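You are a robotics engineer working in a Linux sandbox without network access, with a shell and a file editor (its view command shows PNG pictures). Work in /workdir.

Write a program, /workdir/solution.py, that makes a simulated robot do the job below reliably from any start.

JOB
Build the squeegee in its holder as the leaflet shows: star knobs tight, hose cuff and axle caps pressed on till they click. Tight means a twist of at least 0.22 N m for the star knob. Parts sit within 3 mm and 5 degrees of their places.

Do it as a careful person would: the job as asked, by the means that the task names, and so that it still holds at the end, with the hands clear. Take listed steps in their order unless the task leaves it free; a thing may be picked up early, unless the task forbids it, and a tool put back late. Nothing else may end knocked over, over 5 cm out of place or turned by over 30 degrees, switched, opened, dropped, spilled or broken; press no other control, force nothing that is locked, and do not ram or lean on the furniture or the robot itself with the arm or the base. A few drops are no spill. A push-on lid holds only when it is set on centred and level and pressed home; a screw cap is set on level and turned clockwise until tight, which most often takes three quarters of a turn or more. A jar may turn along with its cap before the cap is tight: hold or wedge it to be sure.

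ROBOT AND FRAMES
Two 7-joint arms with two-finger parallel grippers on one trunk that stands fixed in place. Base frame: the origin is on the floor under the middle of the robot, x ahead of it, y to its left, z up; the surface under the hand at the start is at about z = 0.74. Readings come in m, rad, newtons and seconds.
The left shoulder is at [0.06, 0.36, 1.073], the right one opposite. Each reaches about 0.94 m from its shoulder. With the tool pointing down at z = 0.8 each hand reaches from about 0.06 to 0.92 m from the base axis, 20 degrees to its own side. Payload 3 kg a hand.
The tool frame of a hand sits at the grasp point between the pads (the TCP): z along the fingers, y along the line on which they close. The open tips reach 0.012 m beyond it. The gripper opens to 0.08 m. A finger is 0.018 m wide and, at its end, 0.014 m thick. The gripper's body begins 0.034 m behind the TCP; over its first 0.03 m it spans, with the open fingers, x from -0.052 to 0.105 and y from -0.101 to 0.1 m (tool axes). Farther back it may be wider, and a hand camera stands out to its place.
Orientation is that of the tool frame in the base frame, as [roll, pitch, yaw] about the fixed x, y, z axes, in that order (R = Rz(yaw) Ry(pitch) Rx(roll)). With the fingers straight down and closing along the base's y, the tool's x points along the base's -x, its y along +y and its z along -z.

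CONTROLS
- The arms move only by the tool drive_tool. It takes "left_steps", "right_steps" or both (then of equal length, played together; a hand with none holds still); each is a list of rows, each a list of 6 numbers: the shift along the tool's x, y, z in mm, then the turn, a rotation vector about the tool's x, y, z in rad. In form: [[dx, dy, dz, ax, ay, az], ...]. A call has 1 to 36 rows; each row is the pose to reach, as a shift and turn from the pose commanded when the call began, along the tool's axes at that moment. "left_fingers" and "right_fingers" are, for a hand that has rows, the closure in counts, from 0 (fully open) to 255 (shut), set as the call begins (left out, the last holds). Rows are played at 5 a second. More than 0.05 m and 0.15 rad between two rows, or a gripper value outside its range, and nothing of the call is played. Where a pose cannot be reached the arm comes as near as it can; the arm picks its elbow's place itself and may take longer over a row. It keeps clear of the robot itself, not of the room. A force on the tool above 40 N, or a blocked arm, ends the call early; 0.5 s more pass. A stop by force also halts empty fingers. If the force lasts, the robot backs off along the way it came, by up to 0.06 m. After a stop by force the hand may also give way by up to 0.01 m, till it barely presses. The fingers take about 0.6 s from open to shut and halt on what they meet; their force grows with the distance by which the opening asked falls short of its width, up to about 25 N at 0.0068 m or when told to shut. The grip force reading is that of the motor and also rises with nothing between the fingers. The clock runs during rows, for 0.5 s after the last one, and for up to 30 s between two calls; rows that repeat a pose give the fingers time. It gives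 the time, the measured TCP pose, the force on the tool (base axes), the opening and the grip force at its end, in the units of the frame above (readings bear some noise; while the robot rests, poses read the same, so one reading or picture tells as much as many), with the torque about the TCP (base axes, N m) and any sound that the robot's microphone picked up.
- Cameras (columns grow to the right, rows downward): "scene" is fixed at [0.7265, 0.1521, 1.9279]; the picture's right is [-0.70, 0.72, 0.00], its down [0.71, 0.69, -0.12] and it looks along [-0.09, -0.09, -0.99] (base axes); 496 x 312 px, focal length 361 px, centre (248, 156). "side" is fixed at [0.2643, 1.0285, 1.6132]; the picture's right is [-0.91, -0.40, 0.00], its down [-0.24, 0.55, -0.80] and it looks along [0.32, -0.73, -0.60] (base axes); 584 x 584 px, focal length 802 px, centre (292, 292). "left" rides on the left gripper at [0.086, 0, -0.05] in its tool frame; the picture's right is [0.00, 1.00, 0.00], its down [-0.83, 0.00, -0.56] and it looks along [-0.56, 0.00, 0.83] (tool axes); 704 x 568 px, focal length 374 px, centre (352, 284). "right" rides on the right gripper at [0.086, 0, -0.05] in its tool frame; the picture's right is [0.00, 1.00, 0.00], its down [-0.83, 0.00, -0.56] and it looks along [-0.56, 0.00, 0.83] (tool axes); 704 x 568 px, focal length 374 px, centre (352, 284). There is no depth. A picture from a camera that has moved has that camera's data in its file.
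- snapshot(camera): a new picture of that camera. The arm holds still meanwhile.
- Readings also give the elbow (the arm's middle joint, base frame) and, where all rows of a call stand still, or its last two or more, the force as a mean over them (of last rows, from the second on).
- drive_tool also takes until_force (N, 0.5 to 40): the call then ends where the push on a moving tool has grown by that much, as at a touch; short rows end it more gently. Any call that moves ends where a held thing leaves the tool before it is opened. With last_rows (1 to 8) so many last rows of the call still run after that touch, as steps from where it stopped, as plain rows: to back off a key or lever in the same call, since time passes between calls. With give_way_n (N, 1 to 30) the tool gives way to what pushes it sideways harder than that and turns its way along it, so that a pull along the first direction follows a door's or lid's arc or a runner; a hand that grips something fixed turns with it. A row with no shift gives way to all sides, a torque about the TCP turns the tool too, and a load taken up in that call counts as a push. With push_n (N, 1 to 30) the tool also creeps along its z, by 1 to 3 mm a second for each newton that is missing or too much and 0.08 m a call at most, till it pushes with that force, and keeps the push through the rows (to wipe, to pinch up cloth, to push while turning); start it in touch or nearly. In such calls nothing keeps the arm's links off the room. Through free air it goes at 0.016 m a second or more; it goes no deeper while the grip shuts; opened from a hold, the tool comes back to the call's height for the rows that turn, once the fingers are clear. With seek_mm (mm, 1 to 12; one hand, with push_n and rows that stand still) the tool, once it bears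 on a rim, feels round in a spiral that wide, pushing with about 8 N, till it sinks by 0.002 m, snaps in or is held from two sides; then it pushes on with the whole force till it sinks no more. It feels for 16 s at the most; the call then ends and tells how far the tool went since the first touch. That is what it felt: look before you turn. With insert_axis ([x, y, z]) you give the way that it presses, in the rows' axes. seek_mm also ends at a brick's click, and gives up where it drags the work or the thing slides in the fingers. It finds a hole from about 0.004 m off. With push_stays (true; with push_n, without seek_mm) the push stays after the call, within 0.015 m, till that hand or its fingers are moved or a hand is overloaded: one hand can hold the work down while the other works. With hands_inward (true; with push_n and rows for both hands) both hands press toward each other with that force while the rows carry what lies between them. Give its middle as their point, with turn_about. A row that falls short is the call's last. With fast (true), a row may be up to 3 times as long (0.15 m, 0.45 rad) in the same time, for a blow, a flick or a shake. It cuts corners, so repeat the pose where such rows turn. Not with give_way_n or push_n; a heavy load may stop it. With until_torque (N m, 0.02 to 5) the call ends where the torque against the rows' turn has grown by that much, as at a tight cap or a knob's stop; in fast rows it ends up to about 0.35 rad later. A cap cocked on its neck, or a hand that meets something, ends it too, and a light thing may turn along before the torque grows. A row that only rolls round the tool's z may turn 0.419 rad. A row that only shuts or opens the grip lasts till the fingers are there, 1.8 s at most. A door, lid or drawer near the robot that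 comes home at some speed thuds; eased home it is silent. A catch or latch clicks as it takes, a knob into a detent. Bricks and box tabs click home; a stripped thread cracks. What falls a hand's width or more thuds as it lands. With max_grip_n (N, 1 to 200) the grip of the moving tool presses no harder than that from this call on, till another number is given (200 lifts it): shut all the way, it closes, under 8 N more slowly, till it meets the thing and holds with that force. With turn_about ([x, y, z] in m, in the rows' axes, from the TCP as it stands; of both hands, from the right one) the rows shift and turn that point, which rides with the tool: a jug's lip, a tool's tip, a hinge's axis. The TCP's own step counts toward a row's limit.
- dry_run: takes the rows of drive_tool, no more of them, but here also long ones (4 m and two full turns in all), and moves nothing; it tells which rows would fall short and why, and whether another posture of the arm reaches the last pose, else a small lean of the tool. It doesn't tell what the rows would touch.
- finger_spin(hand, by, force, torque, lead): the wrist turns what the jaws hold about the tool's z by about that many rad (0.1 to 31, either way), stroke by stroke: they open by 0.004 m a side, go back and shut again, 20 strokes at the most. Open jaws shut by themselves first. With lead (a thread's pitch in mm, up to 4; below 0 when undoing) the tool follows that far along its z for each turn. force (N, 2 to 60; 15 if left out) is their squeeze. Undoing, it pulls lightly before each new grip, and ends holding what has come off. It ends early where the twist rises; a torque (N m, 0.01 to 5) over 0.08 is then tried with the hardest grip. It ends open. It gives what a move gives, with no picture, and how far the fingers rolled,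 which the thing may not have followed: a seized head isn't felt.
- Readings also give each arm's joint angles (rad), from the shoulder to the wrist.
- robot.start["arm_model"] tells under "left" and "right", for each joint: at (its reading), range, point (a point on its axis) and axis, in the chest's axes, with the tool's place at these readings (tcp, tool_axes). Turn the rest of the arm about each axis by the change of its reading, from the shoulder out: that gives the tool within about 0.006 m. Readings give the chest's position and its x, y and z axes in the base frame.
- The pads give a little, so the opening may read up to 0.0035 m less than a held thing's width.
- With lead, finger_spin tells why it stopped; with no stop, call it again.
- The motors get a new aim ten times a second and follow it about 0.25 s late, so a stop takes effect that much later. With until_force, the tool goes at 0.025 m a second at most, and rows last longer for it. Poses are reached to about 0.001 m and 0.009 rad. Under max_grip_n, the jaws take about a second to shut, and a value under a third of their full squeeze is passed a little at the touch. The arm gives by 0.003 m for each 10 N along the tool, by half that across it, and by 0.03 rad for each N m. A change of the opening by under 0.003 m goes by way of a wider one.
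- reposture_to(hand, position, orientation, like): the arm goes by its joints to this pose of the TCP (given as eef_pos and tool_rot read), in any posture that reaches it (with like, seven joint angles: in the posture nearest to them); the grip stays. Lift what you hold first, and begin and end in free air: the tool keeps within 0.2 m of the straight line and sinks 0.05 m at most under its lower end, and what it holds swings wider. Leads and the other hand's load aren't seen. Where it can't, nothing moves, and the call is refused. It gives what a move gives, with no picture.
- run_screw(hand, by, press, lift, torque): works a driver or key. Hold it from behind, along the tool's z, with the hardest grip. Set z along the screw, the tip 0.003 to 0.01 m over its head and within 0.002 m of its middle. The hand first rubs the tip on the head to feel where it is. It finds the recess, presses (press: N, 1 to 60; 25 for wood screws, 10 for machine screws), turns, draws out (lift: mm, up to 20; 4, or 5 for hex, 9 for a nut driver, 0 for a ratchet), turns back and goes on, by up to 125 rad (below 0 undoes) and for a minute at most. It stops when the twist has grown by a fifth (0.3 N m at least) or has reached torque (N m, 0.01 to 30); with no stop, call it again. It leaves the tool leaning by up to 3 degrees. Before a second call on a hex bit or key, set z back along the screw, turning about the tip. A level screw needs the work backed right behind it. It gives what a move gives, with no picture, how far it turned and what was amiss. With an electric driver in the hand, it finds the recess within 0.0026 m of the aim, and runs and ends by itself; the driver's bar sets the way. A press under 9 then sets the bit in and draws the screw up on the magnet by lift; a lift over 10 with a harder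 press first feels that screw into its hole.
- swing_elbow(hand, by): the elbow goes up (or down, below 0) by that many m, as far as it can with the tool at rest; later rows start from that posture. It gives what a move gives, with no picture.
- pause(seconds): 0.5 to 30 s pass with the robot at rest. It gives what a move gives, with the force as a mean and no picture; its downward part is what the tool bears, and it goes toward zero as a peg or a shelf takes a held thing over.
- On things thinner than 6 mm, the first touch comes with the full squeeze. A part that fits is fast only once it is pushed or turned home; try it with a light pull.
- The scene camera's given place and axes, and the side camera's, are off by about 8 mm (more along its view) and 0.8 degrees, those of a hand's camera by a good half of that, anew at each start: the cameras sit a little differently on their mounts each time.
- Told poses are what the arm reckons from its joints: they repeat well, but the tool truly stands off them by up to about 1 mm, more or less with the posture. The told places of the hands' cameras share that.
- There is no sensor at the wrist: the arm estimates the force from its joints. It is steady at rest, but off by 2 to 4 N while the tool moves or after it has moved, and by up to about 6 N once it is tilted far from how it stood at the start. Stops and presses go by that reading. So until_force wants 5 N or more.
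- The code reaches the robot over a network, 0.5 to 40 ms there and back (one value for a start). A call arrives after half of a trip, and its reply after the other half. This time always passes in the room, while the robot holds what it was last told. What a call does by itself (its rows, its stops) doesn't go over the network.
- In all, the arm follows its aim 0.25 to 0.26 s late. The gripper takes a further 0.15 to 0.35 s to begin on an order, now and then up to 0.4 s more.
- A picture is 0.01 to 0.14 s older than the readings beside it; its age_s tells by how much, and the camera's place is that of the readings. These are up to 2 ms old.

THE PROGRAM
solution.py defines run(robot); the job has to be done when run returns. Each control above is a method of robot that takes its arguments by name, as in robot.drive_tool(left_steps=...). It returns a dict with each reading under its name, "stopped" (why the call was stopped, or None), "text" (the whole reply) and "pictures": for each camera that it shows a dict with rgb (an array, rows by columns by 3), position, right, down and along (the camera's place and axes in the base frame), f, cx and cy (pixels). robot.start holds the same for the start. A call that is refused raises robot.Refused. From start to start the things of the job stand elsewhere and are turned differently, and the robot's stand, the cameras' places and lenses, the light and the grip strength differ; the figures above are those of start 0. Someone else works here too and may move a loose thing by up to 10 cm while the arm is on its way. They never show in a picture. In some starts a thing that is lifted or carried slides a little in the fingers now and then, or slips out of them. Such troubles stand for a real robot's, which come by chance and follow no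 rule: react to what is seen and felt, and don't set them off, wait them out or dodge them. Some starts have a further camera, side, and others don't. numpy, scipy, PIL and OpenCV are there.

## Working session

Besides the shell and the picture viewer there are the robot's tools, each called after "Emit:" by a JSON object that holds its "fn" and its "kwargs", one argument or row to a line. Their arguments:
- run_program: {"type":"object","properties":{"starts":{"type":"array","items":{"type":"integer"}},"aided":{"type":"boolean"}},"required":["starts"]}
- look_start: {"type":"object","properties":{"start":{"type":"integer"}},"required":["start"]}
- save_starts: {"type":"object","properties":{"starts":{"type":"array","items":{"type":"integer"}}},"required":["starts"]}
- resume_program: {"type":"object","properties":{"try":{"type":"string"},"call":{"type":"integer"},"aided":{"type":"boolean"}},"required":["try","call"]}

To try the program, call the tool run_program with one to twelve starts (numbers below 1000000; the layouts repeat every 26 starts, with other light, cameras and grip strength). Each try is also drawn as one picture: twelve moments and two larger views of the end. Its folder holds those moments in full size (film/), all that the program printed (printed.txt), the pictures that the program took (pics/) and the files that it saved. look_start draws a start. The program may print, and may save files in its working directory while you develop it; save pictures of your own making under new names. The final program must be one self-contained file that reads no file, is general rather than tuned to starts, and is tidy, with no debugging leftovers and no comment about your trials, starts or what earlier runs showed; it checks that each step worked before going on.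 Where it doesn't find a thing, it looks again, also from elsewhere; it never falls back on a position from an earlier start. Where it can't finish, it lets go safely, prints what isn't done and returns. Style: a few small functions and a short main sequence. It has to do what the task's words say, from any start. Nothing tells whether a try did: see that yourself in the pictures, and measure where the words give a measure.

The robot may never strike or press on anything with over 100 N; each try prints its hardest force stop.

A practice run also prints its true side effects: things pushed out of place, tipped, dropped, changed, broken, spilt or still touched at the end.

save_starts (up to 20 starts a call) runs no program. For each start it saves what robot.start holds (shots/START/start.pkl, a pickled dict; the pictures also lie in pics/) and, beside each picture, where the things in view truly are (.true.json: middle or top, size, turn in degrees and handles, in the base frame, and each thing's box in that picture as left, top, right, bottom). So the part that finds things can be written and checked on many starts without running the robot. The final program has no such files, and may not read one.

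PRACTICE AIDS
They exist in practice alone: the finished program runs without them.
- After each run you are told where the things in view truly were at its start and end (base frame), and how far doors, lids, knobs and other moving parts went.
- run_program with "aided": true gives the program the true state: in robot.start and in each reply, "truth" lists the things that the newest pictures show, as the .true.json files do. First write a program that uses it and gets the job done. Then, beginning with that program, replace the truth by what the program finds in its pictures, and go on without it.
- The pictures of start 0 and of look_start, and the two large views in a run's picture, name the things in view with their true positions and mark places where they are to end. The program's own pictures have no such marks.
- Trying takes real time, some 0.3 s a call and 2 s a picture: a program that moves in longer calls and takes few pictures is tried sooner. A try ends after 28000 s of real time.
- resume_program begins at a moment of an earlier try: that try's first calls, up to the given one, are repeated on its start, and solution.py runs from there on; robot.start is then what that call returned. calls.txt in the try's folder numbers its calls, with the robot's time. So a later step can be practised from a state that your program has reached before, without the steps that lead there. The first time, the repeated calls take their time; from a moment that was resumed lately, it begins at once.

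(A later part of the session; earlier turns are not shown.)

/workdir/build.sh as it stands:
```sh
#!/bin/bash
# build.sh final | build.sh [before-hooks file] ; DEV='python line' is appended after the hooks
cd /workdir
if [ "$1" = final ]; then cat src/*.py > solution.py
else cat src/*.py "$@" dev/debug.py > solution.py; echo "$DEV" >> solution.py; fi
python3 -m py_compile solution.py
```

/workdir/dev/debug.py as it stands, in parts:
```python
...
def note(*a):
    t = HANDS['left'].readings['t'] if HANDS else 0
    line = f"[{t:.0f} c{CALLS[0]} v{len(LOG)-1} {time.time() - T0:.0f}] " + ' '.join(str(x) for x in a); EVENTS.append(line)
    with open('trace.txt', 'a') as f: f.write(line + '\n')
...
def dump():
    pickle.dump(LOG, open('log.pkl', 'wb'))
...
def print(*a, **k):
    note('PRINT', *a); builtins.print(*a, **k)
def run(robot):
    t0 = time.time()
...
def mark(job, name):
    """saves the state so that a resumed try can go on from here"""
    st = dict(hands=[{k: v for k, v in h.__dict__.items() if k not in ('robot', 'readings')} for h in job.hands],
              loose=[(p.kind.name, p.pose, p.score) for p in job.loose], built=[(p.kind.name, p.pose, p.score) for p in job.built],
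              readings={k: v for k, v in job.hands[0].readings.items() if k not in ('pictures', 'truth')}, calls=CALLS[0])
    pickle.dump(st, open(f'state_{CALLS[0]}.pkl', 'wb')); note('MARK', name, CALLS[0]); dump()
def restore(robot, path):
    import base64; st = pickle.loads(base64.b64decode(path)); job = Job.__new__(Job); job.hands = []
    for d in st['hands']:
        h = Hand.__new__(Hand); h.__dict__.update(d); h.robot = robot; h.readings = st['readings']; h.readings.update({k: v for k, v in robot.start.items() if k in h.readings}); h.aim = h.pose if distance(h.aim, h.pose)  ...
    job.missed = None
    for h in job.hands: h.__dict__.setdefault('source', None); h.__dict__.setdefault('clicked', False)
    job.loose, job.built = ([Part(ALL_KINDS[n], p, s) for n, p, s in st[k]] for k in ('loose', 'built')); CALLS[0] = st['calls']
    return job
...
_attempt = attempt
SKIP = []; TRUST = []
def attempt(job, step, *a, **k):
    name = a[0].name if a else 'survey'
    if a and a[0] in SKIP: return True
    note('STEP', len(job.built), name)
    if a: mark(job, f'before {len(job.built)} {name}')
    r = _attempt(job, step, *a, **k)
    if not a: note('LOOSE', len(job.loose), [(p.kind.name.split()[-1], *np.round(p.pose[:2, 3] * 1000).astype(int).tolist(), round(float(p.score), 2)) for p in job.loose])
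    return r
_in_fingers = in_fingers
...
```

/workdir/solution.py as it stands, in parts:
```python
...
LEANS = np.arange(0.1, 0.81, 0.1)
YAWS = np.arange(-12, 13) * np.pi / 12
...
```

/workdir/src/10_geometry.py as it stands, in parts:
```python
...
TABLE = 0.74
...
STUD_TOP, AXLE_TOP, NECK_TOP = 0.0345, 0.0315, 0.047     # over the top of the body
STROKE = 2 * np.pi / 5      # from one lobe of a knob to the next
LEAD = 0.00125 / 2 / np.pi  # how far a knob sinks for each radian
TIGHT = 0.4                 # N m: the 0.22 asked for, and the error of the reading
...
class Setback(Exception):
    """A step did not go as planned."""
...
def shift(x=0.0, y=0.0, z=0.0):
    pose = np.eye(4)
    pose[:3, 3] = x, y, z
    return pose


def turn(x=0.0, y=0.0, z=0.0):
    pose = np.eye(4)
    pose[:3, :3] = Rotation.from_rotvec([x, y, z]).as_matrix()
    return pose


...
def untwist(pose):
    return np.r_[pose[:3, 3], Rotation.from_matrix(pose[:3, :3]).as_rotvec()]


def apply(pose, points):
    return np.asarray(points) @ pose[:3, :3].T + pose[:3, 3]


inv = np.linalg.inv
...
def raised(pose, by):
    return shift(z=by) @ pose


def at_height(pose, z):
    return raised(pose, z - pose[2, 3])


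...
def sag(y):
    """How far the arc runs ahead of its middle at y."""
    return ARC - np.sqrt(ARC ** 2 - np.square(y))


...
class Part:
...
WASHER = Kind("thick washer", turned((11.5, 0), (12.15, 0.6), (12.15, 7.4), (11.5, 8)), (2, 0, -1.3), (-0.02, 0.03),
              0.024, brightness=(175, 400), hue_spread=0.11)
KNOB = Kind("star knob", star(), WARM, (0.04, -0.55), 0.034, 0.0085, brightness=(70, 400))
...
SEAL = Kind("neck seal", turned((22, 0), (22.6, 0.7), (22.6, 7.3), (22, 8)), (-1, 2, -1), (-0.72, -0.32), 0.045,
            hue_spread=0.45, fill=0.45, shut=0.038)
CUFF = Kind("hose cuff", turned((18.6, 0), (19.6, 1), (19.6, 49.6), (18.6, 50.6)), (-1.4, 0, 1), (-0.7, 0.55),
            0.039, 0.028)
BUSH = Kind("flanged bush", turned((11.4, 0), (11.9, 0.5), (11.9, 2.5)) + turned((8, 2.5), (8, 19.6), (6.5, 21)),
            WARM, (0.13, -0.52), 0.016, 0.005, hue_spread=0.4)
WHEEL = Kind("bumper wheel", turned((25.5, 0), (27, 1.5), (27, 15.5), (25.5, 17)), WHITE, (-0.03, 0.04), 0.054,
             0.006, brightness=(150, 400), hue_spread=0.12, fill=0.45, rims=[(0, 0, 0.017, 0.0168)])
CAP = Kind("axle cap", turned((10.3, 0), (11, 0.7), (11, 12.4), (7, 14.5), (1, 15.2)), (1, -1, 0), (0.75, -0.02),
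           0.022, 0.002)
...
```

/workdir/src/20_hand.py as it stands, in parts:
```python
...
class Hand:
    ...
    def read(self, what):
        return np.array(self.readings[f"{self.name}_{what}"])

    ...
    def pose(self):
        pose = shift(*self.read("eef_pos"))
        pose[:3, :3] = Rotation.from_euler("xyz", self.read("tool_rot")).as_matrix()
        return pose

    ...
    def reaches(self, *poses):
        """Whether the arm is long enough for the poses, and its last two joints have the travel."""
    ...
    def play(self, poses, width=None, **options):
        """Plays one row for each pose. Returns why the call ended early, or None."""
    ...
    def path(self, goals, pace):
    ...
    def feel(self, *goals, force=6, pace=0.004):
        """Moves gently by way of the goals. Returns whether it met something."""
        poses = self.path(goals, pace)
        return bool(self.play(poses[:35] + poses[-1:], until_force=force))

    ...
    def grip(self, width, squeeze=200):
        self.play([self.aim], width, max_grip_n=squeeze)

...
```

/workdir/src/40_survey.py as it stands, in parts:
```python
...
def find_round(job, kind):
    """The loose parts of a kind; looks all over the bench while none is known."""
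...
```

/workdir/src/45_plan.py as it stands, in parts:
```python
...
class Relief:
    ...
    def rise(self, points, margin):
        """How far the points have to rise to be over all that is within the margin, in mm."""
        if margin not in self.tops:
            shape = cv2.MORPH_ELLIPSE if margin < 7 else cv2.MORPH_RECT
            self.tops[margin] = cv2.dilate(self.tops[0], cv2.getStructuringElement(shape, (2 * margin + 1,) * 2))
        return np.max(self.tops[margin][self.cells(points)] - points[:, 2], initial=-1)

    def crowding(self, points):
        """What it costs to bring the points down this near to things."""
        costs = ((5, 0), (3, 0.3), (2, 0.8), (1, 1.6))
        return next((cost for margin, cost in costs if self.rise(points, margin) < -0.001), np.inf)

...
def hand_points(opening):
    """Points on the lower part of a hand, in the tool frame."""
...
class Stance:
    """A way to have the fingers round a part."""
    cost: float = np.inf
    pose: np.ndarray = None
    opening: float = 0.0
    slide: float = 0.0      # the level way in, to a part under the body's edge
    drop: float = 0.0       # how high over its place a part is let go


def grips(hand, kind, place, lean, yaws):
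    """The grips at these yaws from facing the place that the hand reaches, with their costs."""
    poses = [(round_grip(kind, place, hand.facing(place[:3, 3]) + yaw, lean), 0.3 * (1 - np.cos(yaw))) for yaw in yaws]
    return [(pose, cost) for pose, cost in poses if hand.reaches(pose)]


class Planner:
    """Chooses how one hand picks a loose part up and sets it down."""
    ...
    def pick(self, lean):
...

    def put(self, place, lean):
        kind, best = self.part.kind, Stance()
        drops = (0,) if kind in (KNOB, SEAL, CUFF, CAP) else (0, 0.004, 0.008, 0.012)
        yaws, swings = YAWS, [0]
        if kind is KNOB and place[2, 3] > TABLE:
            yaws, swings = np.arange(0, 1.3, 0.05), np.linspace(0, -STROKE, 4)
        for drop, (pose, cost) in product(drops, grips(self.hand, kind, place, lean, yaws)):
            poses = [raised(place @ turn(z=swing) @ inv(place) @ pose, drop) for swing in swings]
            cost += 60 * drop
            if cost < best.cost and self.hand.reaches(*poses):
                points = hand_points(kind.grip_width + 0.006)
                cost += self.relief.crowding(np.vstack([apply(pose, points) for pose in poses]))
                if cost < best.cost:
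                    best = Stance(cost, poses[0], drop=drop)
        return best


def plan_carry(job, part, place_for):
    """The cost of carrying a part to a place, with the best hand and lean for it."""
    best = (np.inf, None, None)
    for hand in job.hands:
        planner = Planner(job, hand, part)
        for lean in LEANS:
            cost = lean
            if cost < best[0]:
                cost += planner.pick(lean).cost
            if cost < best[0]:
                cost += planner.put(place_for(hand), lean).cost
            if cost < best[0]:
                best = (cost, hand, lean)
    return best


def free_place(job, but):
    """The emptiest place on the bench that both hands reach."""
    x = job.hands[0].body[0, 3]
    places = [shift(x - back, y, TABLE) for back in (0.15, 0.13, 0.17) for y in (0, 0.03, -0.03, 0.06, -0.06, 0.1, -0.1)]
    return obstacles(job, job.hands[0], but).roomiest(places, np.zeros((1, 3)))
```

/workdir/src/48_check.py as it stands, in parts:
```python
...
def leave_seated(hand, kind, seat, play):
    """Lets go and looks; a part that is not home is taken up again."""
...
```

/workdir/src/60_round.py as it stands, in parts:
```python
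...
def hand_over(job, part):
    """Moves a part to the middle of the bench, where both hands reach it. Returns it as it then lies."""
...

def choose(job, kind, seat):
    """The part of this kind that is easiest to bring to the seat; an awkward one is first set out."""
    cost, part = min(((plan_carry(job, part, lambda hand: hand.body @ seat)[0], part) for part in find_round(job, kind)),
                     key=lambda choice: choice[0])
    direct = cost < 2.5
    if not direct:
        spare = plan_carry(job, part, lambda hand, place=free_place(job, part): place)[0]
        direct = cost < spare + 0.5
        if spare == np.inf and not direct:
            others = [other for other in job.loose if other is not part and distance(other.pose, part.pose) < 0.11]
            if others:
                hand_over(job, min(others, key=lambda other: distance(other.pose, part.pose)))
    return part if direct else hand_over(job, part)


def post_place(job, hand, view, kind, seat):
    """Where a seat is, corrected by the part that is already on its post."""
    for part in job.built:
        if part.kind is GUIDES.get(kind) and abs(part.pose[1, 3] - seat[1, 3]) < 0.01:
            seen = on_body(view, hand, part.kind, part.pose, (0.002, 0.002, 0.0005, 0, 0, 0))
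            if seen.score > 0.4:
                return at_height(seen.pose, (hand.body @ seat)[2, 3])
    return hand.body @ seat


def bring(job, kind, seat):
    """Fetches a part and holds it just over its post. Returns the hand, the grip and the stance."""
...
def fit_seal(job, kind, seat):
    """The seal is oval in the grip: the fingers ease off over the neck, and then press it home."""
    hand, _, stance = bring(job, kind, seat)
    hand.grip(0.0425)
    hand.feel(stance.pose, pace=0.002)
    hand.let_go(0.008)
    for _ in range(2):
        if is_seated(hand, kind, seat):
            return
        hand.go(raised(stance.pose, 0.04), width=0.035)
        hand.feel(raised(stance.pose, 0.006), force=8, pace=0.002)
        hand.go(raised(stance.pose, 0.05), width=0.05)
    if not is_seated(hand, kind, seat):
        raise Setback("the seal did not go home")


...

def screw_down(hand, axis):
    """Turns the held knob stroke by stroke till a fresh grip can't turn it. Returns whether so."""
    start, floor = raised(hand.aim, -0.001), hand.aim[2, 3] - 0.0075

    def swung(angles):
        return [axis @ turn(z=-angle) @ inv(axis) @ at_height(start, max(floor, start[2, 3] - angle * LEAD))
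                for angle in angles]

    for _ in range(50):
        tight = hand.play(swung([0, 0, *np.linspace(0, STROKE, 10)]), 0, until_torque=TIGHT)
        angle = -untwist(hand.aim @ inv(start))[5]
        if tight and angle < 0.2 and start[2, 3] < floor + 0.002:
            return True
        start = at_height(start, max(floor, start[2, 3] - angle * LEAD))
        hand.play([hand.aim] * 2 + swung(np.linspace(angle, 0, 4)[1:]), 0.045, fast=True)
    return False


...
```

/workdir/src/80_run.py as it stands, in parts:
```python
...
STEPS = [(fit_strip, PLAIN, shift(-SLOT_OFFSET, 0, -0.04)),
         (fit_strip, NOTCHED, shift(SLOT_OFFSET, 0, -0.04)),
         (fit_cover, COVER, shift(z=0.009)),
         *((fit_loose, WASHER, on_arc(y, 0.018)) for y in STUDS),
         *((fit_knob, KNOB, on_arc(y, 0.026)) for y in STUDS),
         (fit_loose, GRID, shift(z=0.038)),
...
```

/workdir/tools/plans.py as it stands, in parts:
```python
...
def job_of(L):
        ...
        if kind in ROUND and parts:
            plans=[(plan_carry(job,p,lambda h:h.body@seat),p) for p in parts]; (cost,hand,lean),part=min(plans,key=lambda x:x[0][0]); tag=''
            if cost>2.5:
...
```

```bash
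cd /workdir && cat > /tmp/d1.py <<'E'
import sys; sys.path.insert(0,'/workdir/tools')
from plans import *
def upto(L,kind,n=0):
    job=job_of(L); i=[i for i,s in enumerate(STEPS) if s[1] is kind][n]
    job.built=[Part(k,s) for _,k,s in STEPS[:i]]; done={k for _,k,_ in STEPS[:i]}-{kind}; job.loose=[p for p in job.loose if p.kind not in done]
    return job,STEPS[i][2]
def near(job,kind,rel):
    b=job.hands[0].body; q=apply(b,[rel[0]/1000+sag(rel[1]/1000),rel[1]/1000,0]); return min([p for p in job.loose if p.kind is kind],key=lambda p:np.hypot(*(p.pose[:2,3]-q[:2])))
if __name__=='__main__':
  for L,kind,rel in ((3,BUSH,(56,-250)),(3,CAP,(25,209)),(6,WASHER,(29,-252)),(8,WASHER,(-11,212)),(8,SEAL,(76,190)),(8,CAP,(59,-176)),(24,WHEEL,(65,311)),(25,KNOB,(50,-86))):
    job,seat=upto(L,kind); p=near(job,kind,rel); print('L',L,kind.name,p.pose[:2,3],'body',job.hands[0].body[:2,3])
    for h in job.hands:
        d=np.hypot(*(p.pose[:2,3]-h.shoulder[:2]))
        if d>.9: continue
        pl=Planner(job,h,p); print('  ',h.name,'d %.3f'%d,[(round(float(l),1),len(g),round(1000*min([pl.relief.rise(apply(q,hand_points(kind.grip_width+.005)),1) for q,_ in g],default=1))) for l in LEANS if (g:=grips(h,kind,p.pose,l,YAWS))])
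  for L,kind,n in ((4,SEAL,0),(24,KNOB,2),(24,KNOB,3)):
    job,seat=upto(L,kind,n); p=[p for p in job.loose if p.kind is kind][0]; print('L',L,kind.name,'body',job.hands[0].body[:2,3],seat[:3,3])
    for h in job.hands:
        pl=Planner(job,h,p); print('  ',h.name,'d %.3f'%np.hypot(*((h.body@seat)[:2,3]-h.shoulder[:2])),[(round(float(l),1),len(g),round(1000*min([pl.relief.rise(apply(q,hand_points(kind.grip_width+.006)),1) for q,_ in g],default=1))) for l in LEANS if (g:=grips(h,kind,h.body@seat,l,YAWS))])
E
python3 /tmp/d1.py
```

```text
L 3 flanged bush [ 0.9162 -0.1486] body [0.8055 0.1009]
   right d 0.882 [(0.7, 1, 37), (0.8, 3, 29), (0.9, 4, 47)]
L 3 axle cap [0.8686 0.3102] body [0.8055 0.1009]
   left d 0.810 [(0.1, 3, 70), (0.2, 5, 70), (0.3, 6, 70), (0.4, 6, 70), (0.5, 6, 70), (0.6, 6, 70), (0.7, 6, 67), (0.8, 6, 70), (0.9, 6, 70)]
L 6 thick washer [ 0.8889 -0.3013] body [ 0.8048 -0.0494]
   right d 0.831 [(0.3, 4, 9), (0.4, 5, 18), (0.5, 5, 27), (0.6, 6, 33), (0.7, 6, 38), (0.8, 6, 47), (0.9, 6, 52)]
L 8 thick washer [0.8328 0.1632] body [ 0.806  -0.0486]
   left d 0.797 [(0.1, 6, 51), (0.2, 8, 51), (0.3, 8, 51), (0.4, 8, 51), (0.5, 8, 51), (0.6, 8, 51), (0.7, 8, 51), (0.8, 8, 51), (0.9, 8, 51)]
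L 8 neck seal [0.9128 0.1421] body [ 0.806  -0.0486]
   left d 0.880 [(0.7, 3, 67), (0.8, 3, 74), (0.9, 4, 67)]
L 8 axle cap [ 0.8922 -0.2242] body [ 0.806  -0.0486]
   right d 0.843 [(0.3, 1, 33), (0.4, 4, 38), (0.5, 5, 48), (0.6, 5, 57), (0.7, 5, 62), (0.8, 5, 70), (0.9, 5, 75)]
L 24 bumper wheel [0.9202 0.4608] body [0.8545 0.1503]
   left d 0.866 [(0.5, 3, 9), (0.6, 4, -6), (0.7, 4, 4), (0.8, 4, 9), (0.9, 5, 15)]
L 25 star knob [ 0.8606 -0.087 ] body [ 0.8044 -0.0008]
   right d 0.846 [(0.4, 4, 41), (0.5, 5, 48), (0.6, 5, 50), (0.7, 5, 53), (0.8, 5, 60), (0.9, 5, 66)]
L 4 neck seal body [0.8555 0.0005] [0.    0.    0.018]
   left d 0.873 [(0.5, 3, 3), (0.6, 4, 8), (0.7, 5, 10), (0.8, 5, 9), (0.9, 5, 10)]
   right d 0.874 [(0.5, 3, 3), (0.6, 4, 7), (0.7, 5, 8), (0.8, 5, 9), (0.9, 5, 8)]
L 24 star knob body [0.8545 0.1503] [ 0.003 -0.06   0.026]
   left d 0.842 [(0.3, 4, -17), (0.4, 5, -17), (0.5, 6, -17), (0.6, 6, -17), (0.7, 6, -17), (0.8, 6, -17), (0.9, 6, -17)]
   right d 0.916 []
L 24 star knob body [0.8545 0.1503] [ 0.0154 -0.135   0.026 ]
   left d 0.880 [(0.5, 3, -17), (0.6, 4, -17), (0.7, 4, -17), (0.8, 5, -17), (0.9, 5, -17)]
   right d 0.893 [(0.6, 1, -16), (0.7, 3, -16), (0.8, 4, -16), (0.9, 4, -16)]
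```

```bash
cd /workdir && cat > /tmp/d2.py <<'E'
import sys; sys.path.insert(0,'/tmp')
from d1 import *
job,seat=upto(24,WHEEL); p=near(job,WHEEL,(65,311)); h=job.hands[0]; pl=Planner(job,h,p)
for l in LEANS: 
    s=pl.pick(l); print(round(l,1),s.cost,s.opening,[round(pl.put(x,l).cost,2) for x in (h.body@seat,h.body@STEPS[-3][2],free_place(job,p))])
print(len(job.loose),[(q.kind.name,q.pose[:2,3]) for q in job.loose])
E
python3 /tmp/d2.py
```

```text
0.1 inf 0.0 [inf, inf, np.float64(0.0)]
0.2 inf 0.0 [np.float64(0.73), inf, np.float64(0.0)]
0.3 inf 0.0 [np.float64(0.33), inf, np.float64(0.0)]
0.4 inf 0.0 [np.float64(0.76), inf, np.float64(0.0)]
0.5 inf 0.0 [np.float64(0.76), inf, np.float64(0.0)]
0.6 0.040192378864668386 0.07 [np.float64(0.76), inf, np.float64(0.0)]
0.7 inf 0.0 [np.float64(0.73), inf, np.float64(0.0)]
0.8 inf 0.0 [np.float64(1.03), inf, np.float64(0.0)]
0.9 inf 0.0 [np.float64(0.73), inf, np.float64(0.01)]
4 [('axle cap', array([ 0.6392, -0.0902])), ('bumper wheel', array([ 0.7621, -0.1606])), ('axle cap', array([0.6664, 0.4389])), ('bumper wheel', array([0.9202, 0.4608]))]
```

```bash
cd /workdir && python3 - <<'E'
p='/workdir/src/45_plan.py'; s=open(p).read()
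old=s[s.index("    def put(self"):s.index("def plan_carry")]
new='''    def put(self, place, lean):
        kind, best, yaws = self.part.kind, Stance(), YAWS
        ways = [(drop, 0, 60 * drop) for drop in ((0,) if kind in (CUFF, CAP) else (0, 0.004, 0.008, 0.012))]
        if kind is KNOB and place[2, 3] > TABLE:
            ways, yaws = [(0, LOBE, 0), (0, LOBE / 2, 1)], np.arange(0, 1.3, 0.05)
        for (drop, stroke, extra), (pose, cost) in product(ways, grips(self.hand, kind, place, lean, yaws)):
            poses = [raised(place @ turn(z=-angle) @ inv(place) @ pose, drop) for angle in np.arange(0, stroke + 0.1, LOBE / 4)]
            cost += extra
            if cost < best.cost and self.hand.reaches(*poses):
                points = hand_points(kind.grip_width + 0.006)
                cost += self.relief.crowding(np.vstack([apply(pose, points) for pose in poses]))
                if cost < best.cost:
                    best = Stance(cost, poses[0], drop=drop, stroke=stroke)
        return best


'''
s=s.replace(old,new)
s=s.replace('''    drop: float = 0.0       # how high over its place a part is let go
''','''    drop: float = 0.0       # how high over its place a part is let go
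    stroke: float = 0.0     # how far a knob is turned with one grip
''')
open(p,'w').write(s)
p='/workdir/src/10_geometry.py'; s=open(p).read()
s=s.replace("STROKE = 2 * np.pi / 5      #","LOBE = 2 * np.pi / 5        #")
open(p,'w').write(s)
p='/workdir/src/60_round.py'; s=open(p).read()
old=s[s.index("def screw_down"):]
new='''def screw_down(hand, axis, stroke):
    """Turns the held knob stroke by stroke till a fresh grip can't turn it. Returns whether so."""
    start, floor = raised(hand.aim, -0.001), hand.aim[2, 3] - 0.0075

    def swung(angles):
        return [axis @ turn(z=-angle) @ inv(axis) @ at_height(start, max(floor, start[2, 3] - angle * LEAD))
                for angle in angles]

    for _ in range(round(60 / stroke)):
        tight = hand.play(swung([0, 0, *np.arange(0, stroke + 0.01, LOBE / 10)]), 0, until_torque=TIGHT)
        angle = -untwist(hand.aim @ inv(start))[5]
        if tight and angle < 0.2 and start[2, 3] < floor + 0.002:
            return True
        start = at_height(start, max(floor, start[2, 3] - angle * LEAD))
        if stroke < LOBE and not tight:
            start = start @ shift(y=2 * (inv(start) @ axis)[1, 3])
        hand.play([hand.aim] * 2 + swung(np.linspace(angle, 0, 4)[1:]), 0.045, fast=True)
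    return False


def fit_knob(job, kind, seat):
    hand, held, stance = bring(job, kind, seat)
    hand.feel(raised(stance.pose, 0.003), pace=0.002)
    if not screw_down(hand, shift(*(hand.pose @ held)[:3, 3]), stance.stroke):
        hand.grip(0)
        raise Setback("a star knob did not tighten")
    leave_seated(hand, kind, seat, 0.01)
'''
s=s.replace(old,new)
old=s[s.index("def choose"):s.index("def post_place")]
new='''def choose(job, kind, seat):
    """The leftmost part of a kind that the hands get at; one that is awkward to bring is first set out."""
    for part in sorted(find_round(job, kind), key=lambda part: -part.pose[1, 3]):
        cost, place = plan_carry(job, part, lambda hand: hand.body @ seat)[0], free_place(job, part)
        if cost < 2.5:
            return part
        spare = plan_carry(job, part, lambda hand: place)[0]
        if min(cost, spare) < np.inf:
            return part if cost < spare + 0.5 else hand_over(job, part)
    return part


'''
s=s.replace(old,new)
s=s.replace("hand.feel(raised(stance.pose, 0.006), force=8, pace=0.002)","hand.feel(raised(stance.pose, 0.006 - stance.drop), force=8, pace=0.002)")
open(p,'w').write(s)

p='/workdir/dev/debug.py'; s=open(p).read()
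s=s.replace("readings={k: v for k, v in job.hands[0]","leaflet=job.leaflet, readings={k: v for k, v in job.hands[0]")
s=s.replace("    job.missed = None\n","    job.missed = None; job.tried = []; job.leaflet = st.get('leaflet', [])\n")
s=s.replace("""    if not a: note('LOOSE',""","""    if not a: pickle.dump(([h.body for h in job.hands], [(p.kind.name, p.pose, p.score) for p in job.loose], job.leaflet), open('layout.pkl', 'wb'))
    if not a: note('LOOSE',""")
s=s.replace("""    r = _attempt(job, step, *a, **k)
""","""    r = _attempt(job, step, *a, **k)
    if a and not r and GO_ON: note('GAVE UP', name); r = True
""").replace("SKIP = []; TRUST = []","SKIP = []; TRUST = []; GO_ON = False")
s+='''_grasp = grasp
def grasp(hand, kind, stance):
    note('GRASP', kind.name, 'cost %.2f' % stance.cost, 'play %.0f' % ((stance.opening - kind.grip_width) * 1000), 'slide', stance.slide); return _grasp(hand, kind, stance)
'''
s=s.replace("    note('PRINT', *a); builtins.print(*a, **k)","    note('PRINT', *a)\n    if not str(a[0]).startswith('Setback'): builtins.print(str(a[0])[:60], *a[1:], **k)")
open(p,'w').write(s)
E
sed -i 's/plans=\[(plan_carry(job,p,lambda h:h.body@seat),p) for p in parts\]; (cost,hand,lean),part=min(plans,key=lambda x:x\[0\]\[0\])/part=max(parts,key=lambda p:p.pose[1,3]); cost,hand,lean=plan_carry(job,part,lambda h:h.body@seat)/' tools/plans.py
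python3 tools/plans.py 0 3 4 6 8 9 1 2 5 7 10 11 13 > /tmp/p1.txt 2>&1 & python3 tools/plans.py 12 19 20 22 24 25 14 15 16 17 18 21 23 > /tmp/p2.txt 2>&1; wait; cat /tmp/p1.txt /tmp/p2.txt | sed 's/ | ho//g'
```

```text
0 1s 
3 2s bush[56, -250] HO inf then 0.2 | cap[25, 209] HO inf then 0.1
4 1s seal[-18, 426] 1.5 l0.5 o16 s0 put1.0
6 2s washer[29, -252] HO inf then 0.1
8 2s washer[-11, 212] HO inf then 0.2 | seal[76, 190] HO inf then 0.1 | cap[59, -176] HO inf then 0.1
9 1s 
1 1s 
2 2s washer[-39, -223] HO inf then 0.1 | wheel[5, 246] 1.8 l0.4 o14 s0.04 put0.2
5 1s 
7 2s knob[35, -257] HO inf then 0.1 | grid[-23, -223] 2.9 l0.9 o14 s0.04 put0.0
10 1s 
11 2s washer[-5, 213] HO inf then 0.1 | washer[-35, -230] 1.5 l0.5 o14 s0.04 put0.0
13 1s 
12 1s 
19 2s 
20 1s 
22 2s washer[-6, 221] 1.9 l0.7 o14 s0.04 put0.0
24 2s knob[-36, -438] 1.9 l0.8 o16 s0 put1.0
25 2s washer[-36, -221] 1.5 l0.5 o14 s0.04 put0.0 | knob[50, -86] HO inf then 0.1
14 1s washer[13, 266] HO inf then 0.1
15 1s wheel[58, -255] 1.5 l0.5 o16 s0 put0.2
16 1s 
17 1s wheel[70, 137] HO inf then 0.2
18 1s 
21 1s 
23 1s knob[-13, 233] 1.7 l0.3 o14 s0.04 put0.1
```

```bash
cd /workdir && sed -i 's/    r = _attempt(job, step, \*a, \*\*k)$/    r = _attempt(job, step, *a, **(dict(tries=4) if GO_ON else k))/' dev/debug.py && DEV='SKIP += [KNOB]; GO_ON = True' ./build.sh && python3 -m pyflakes solution.py 2>/dev/null | head
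```

```text
(no output)
```

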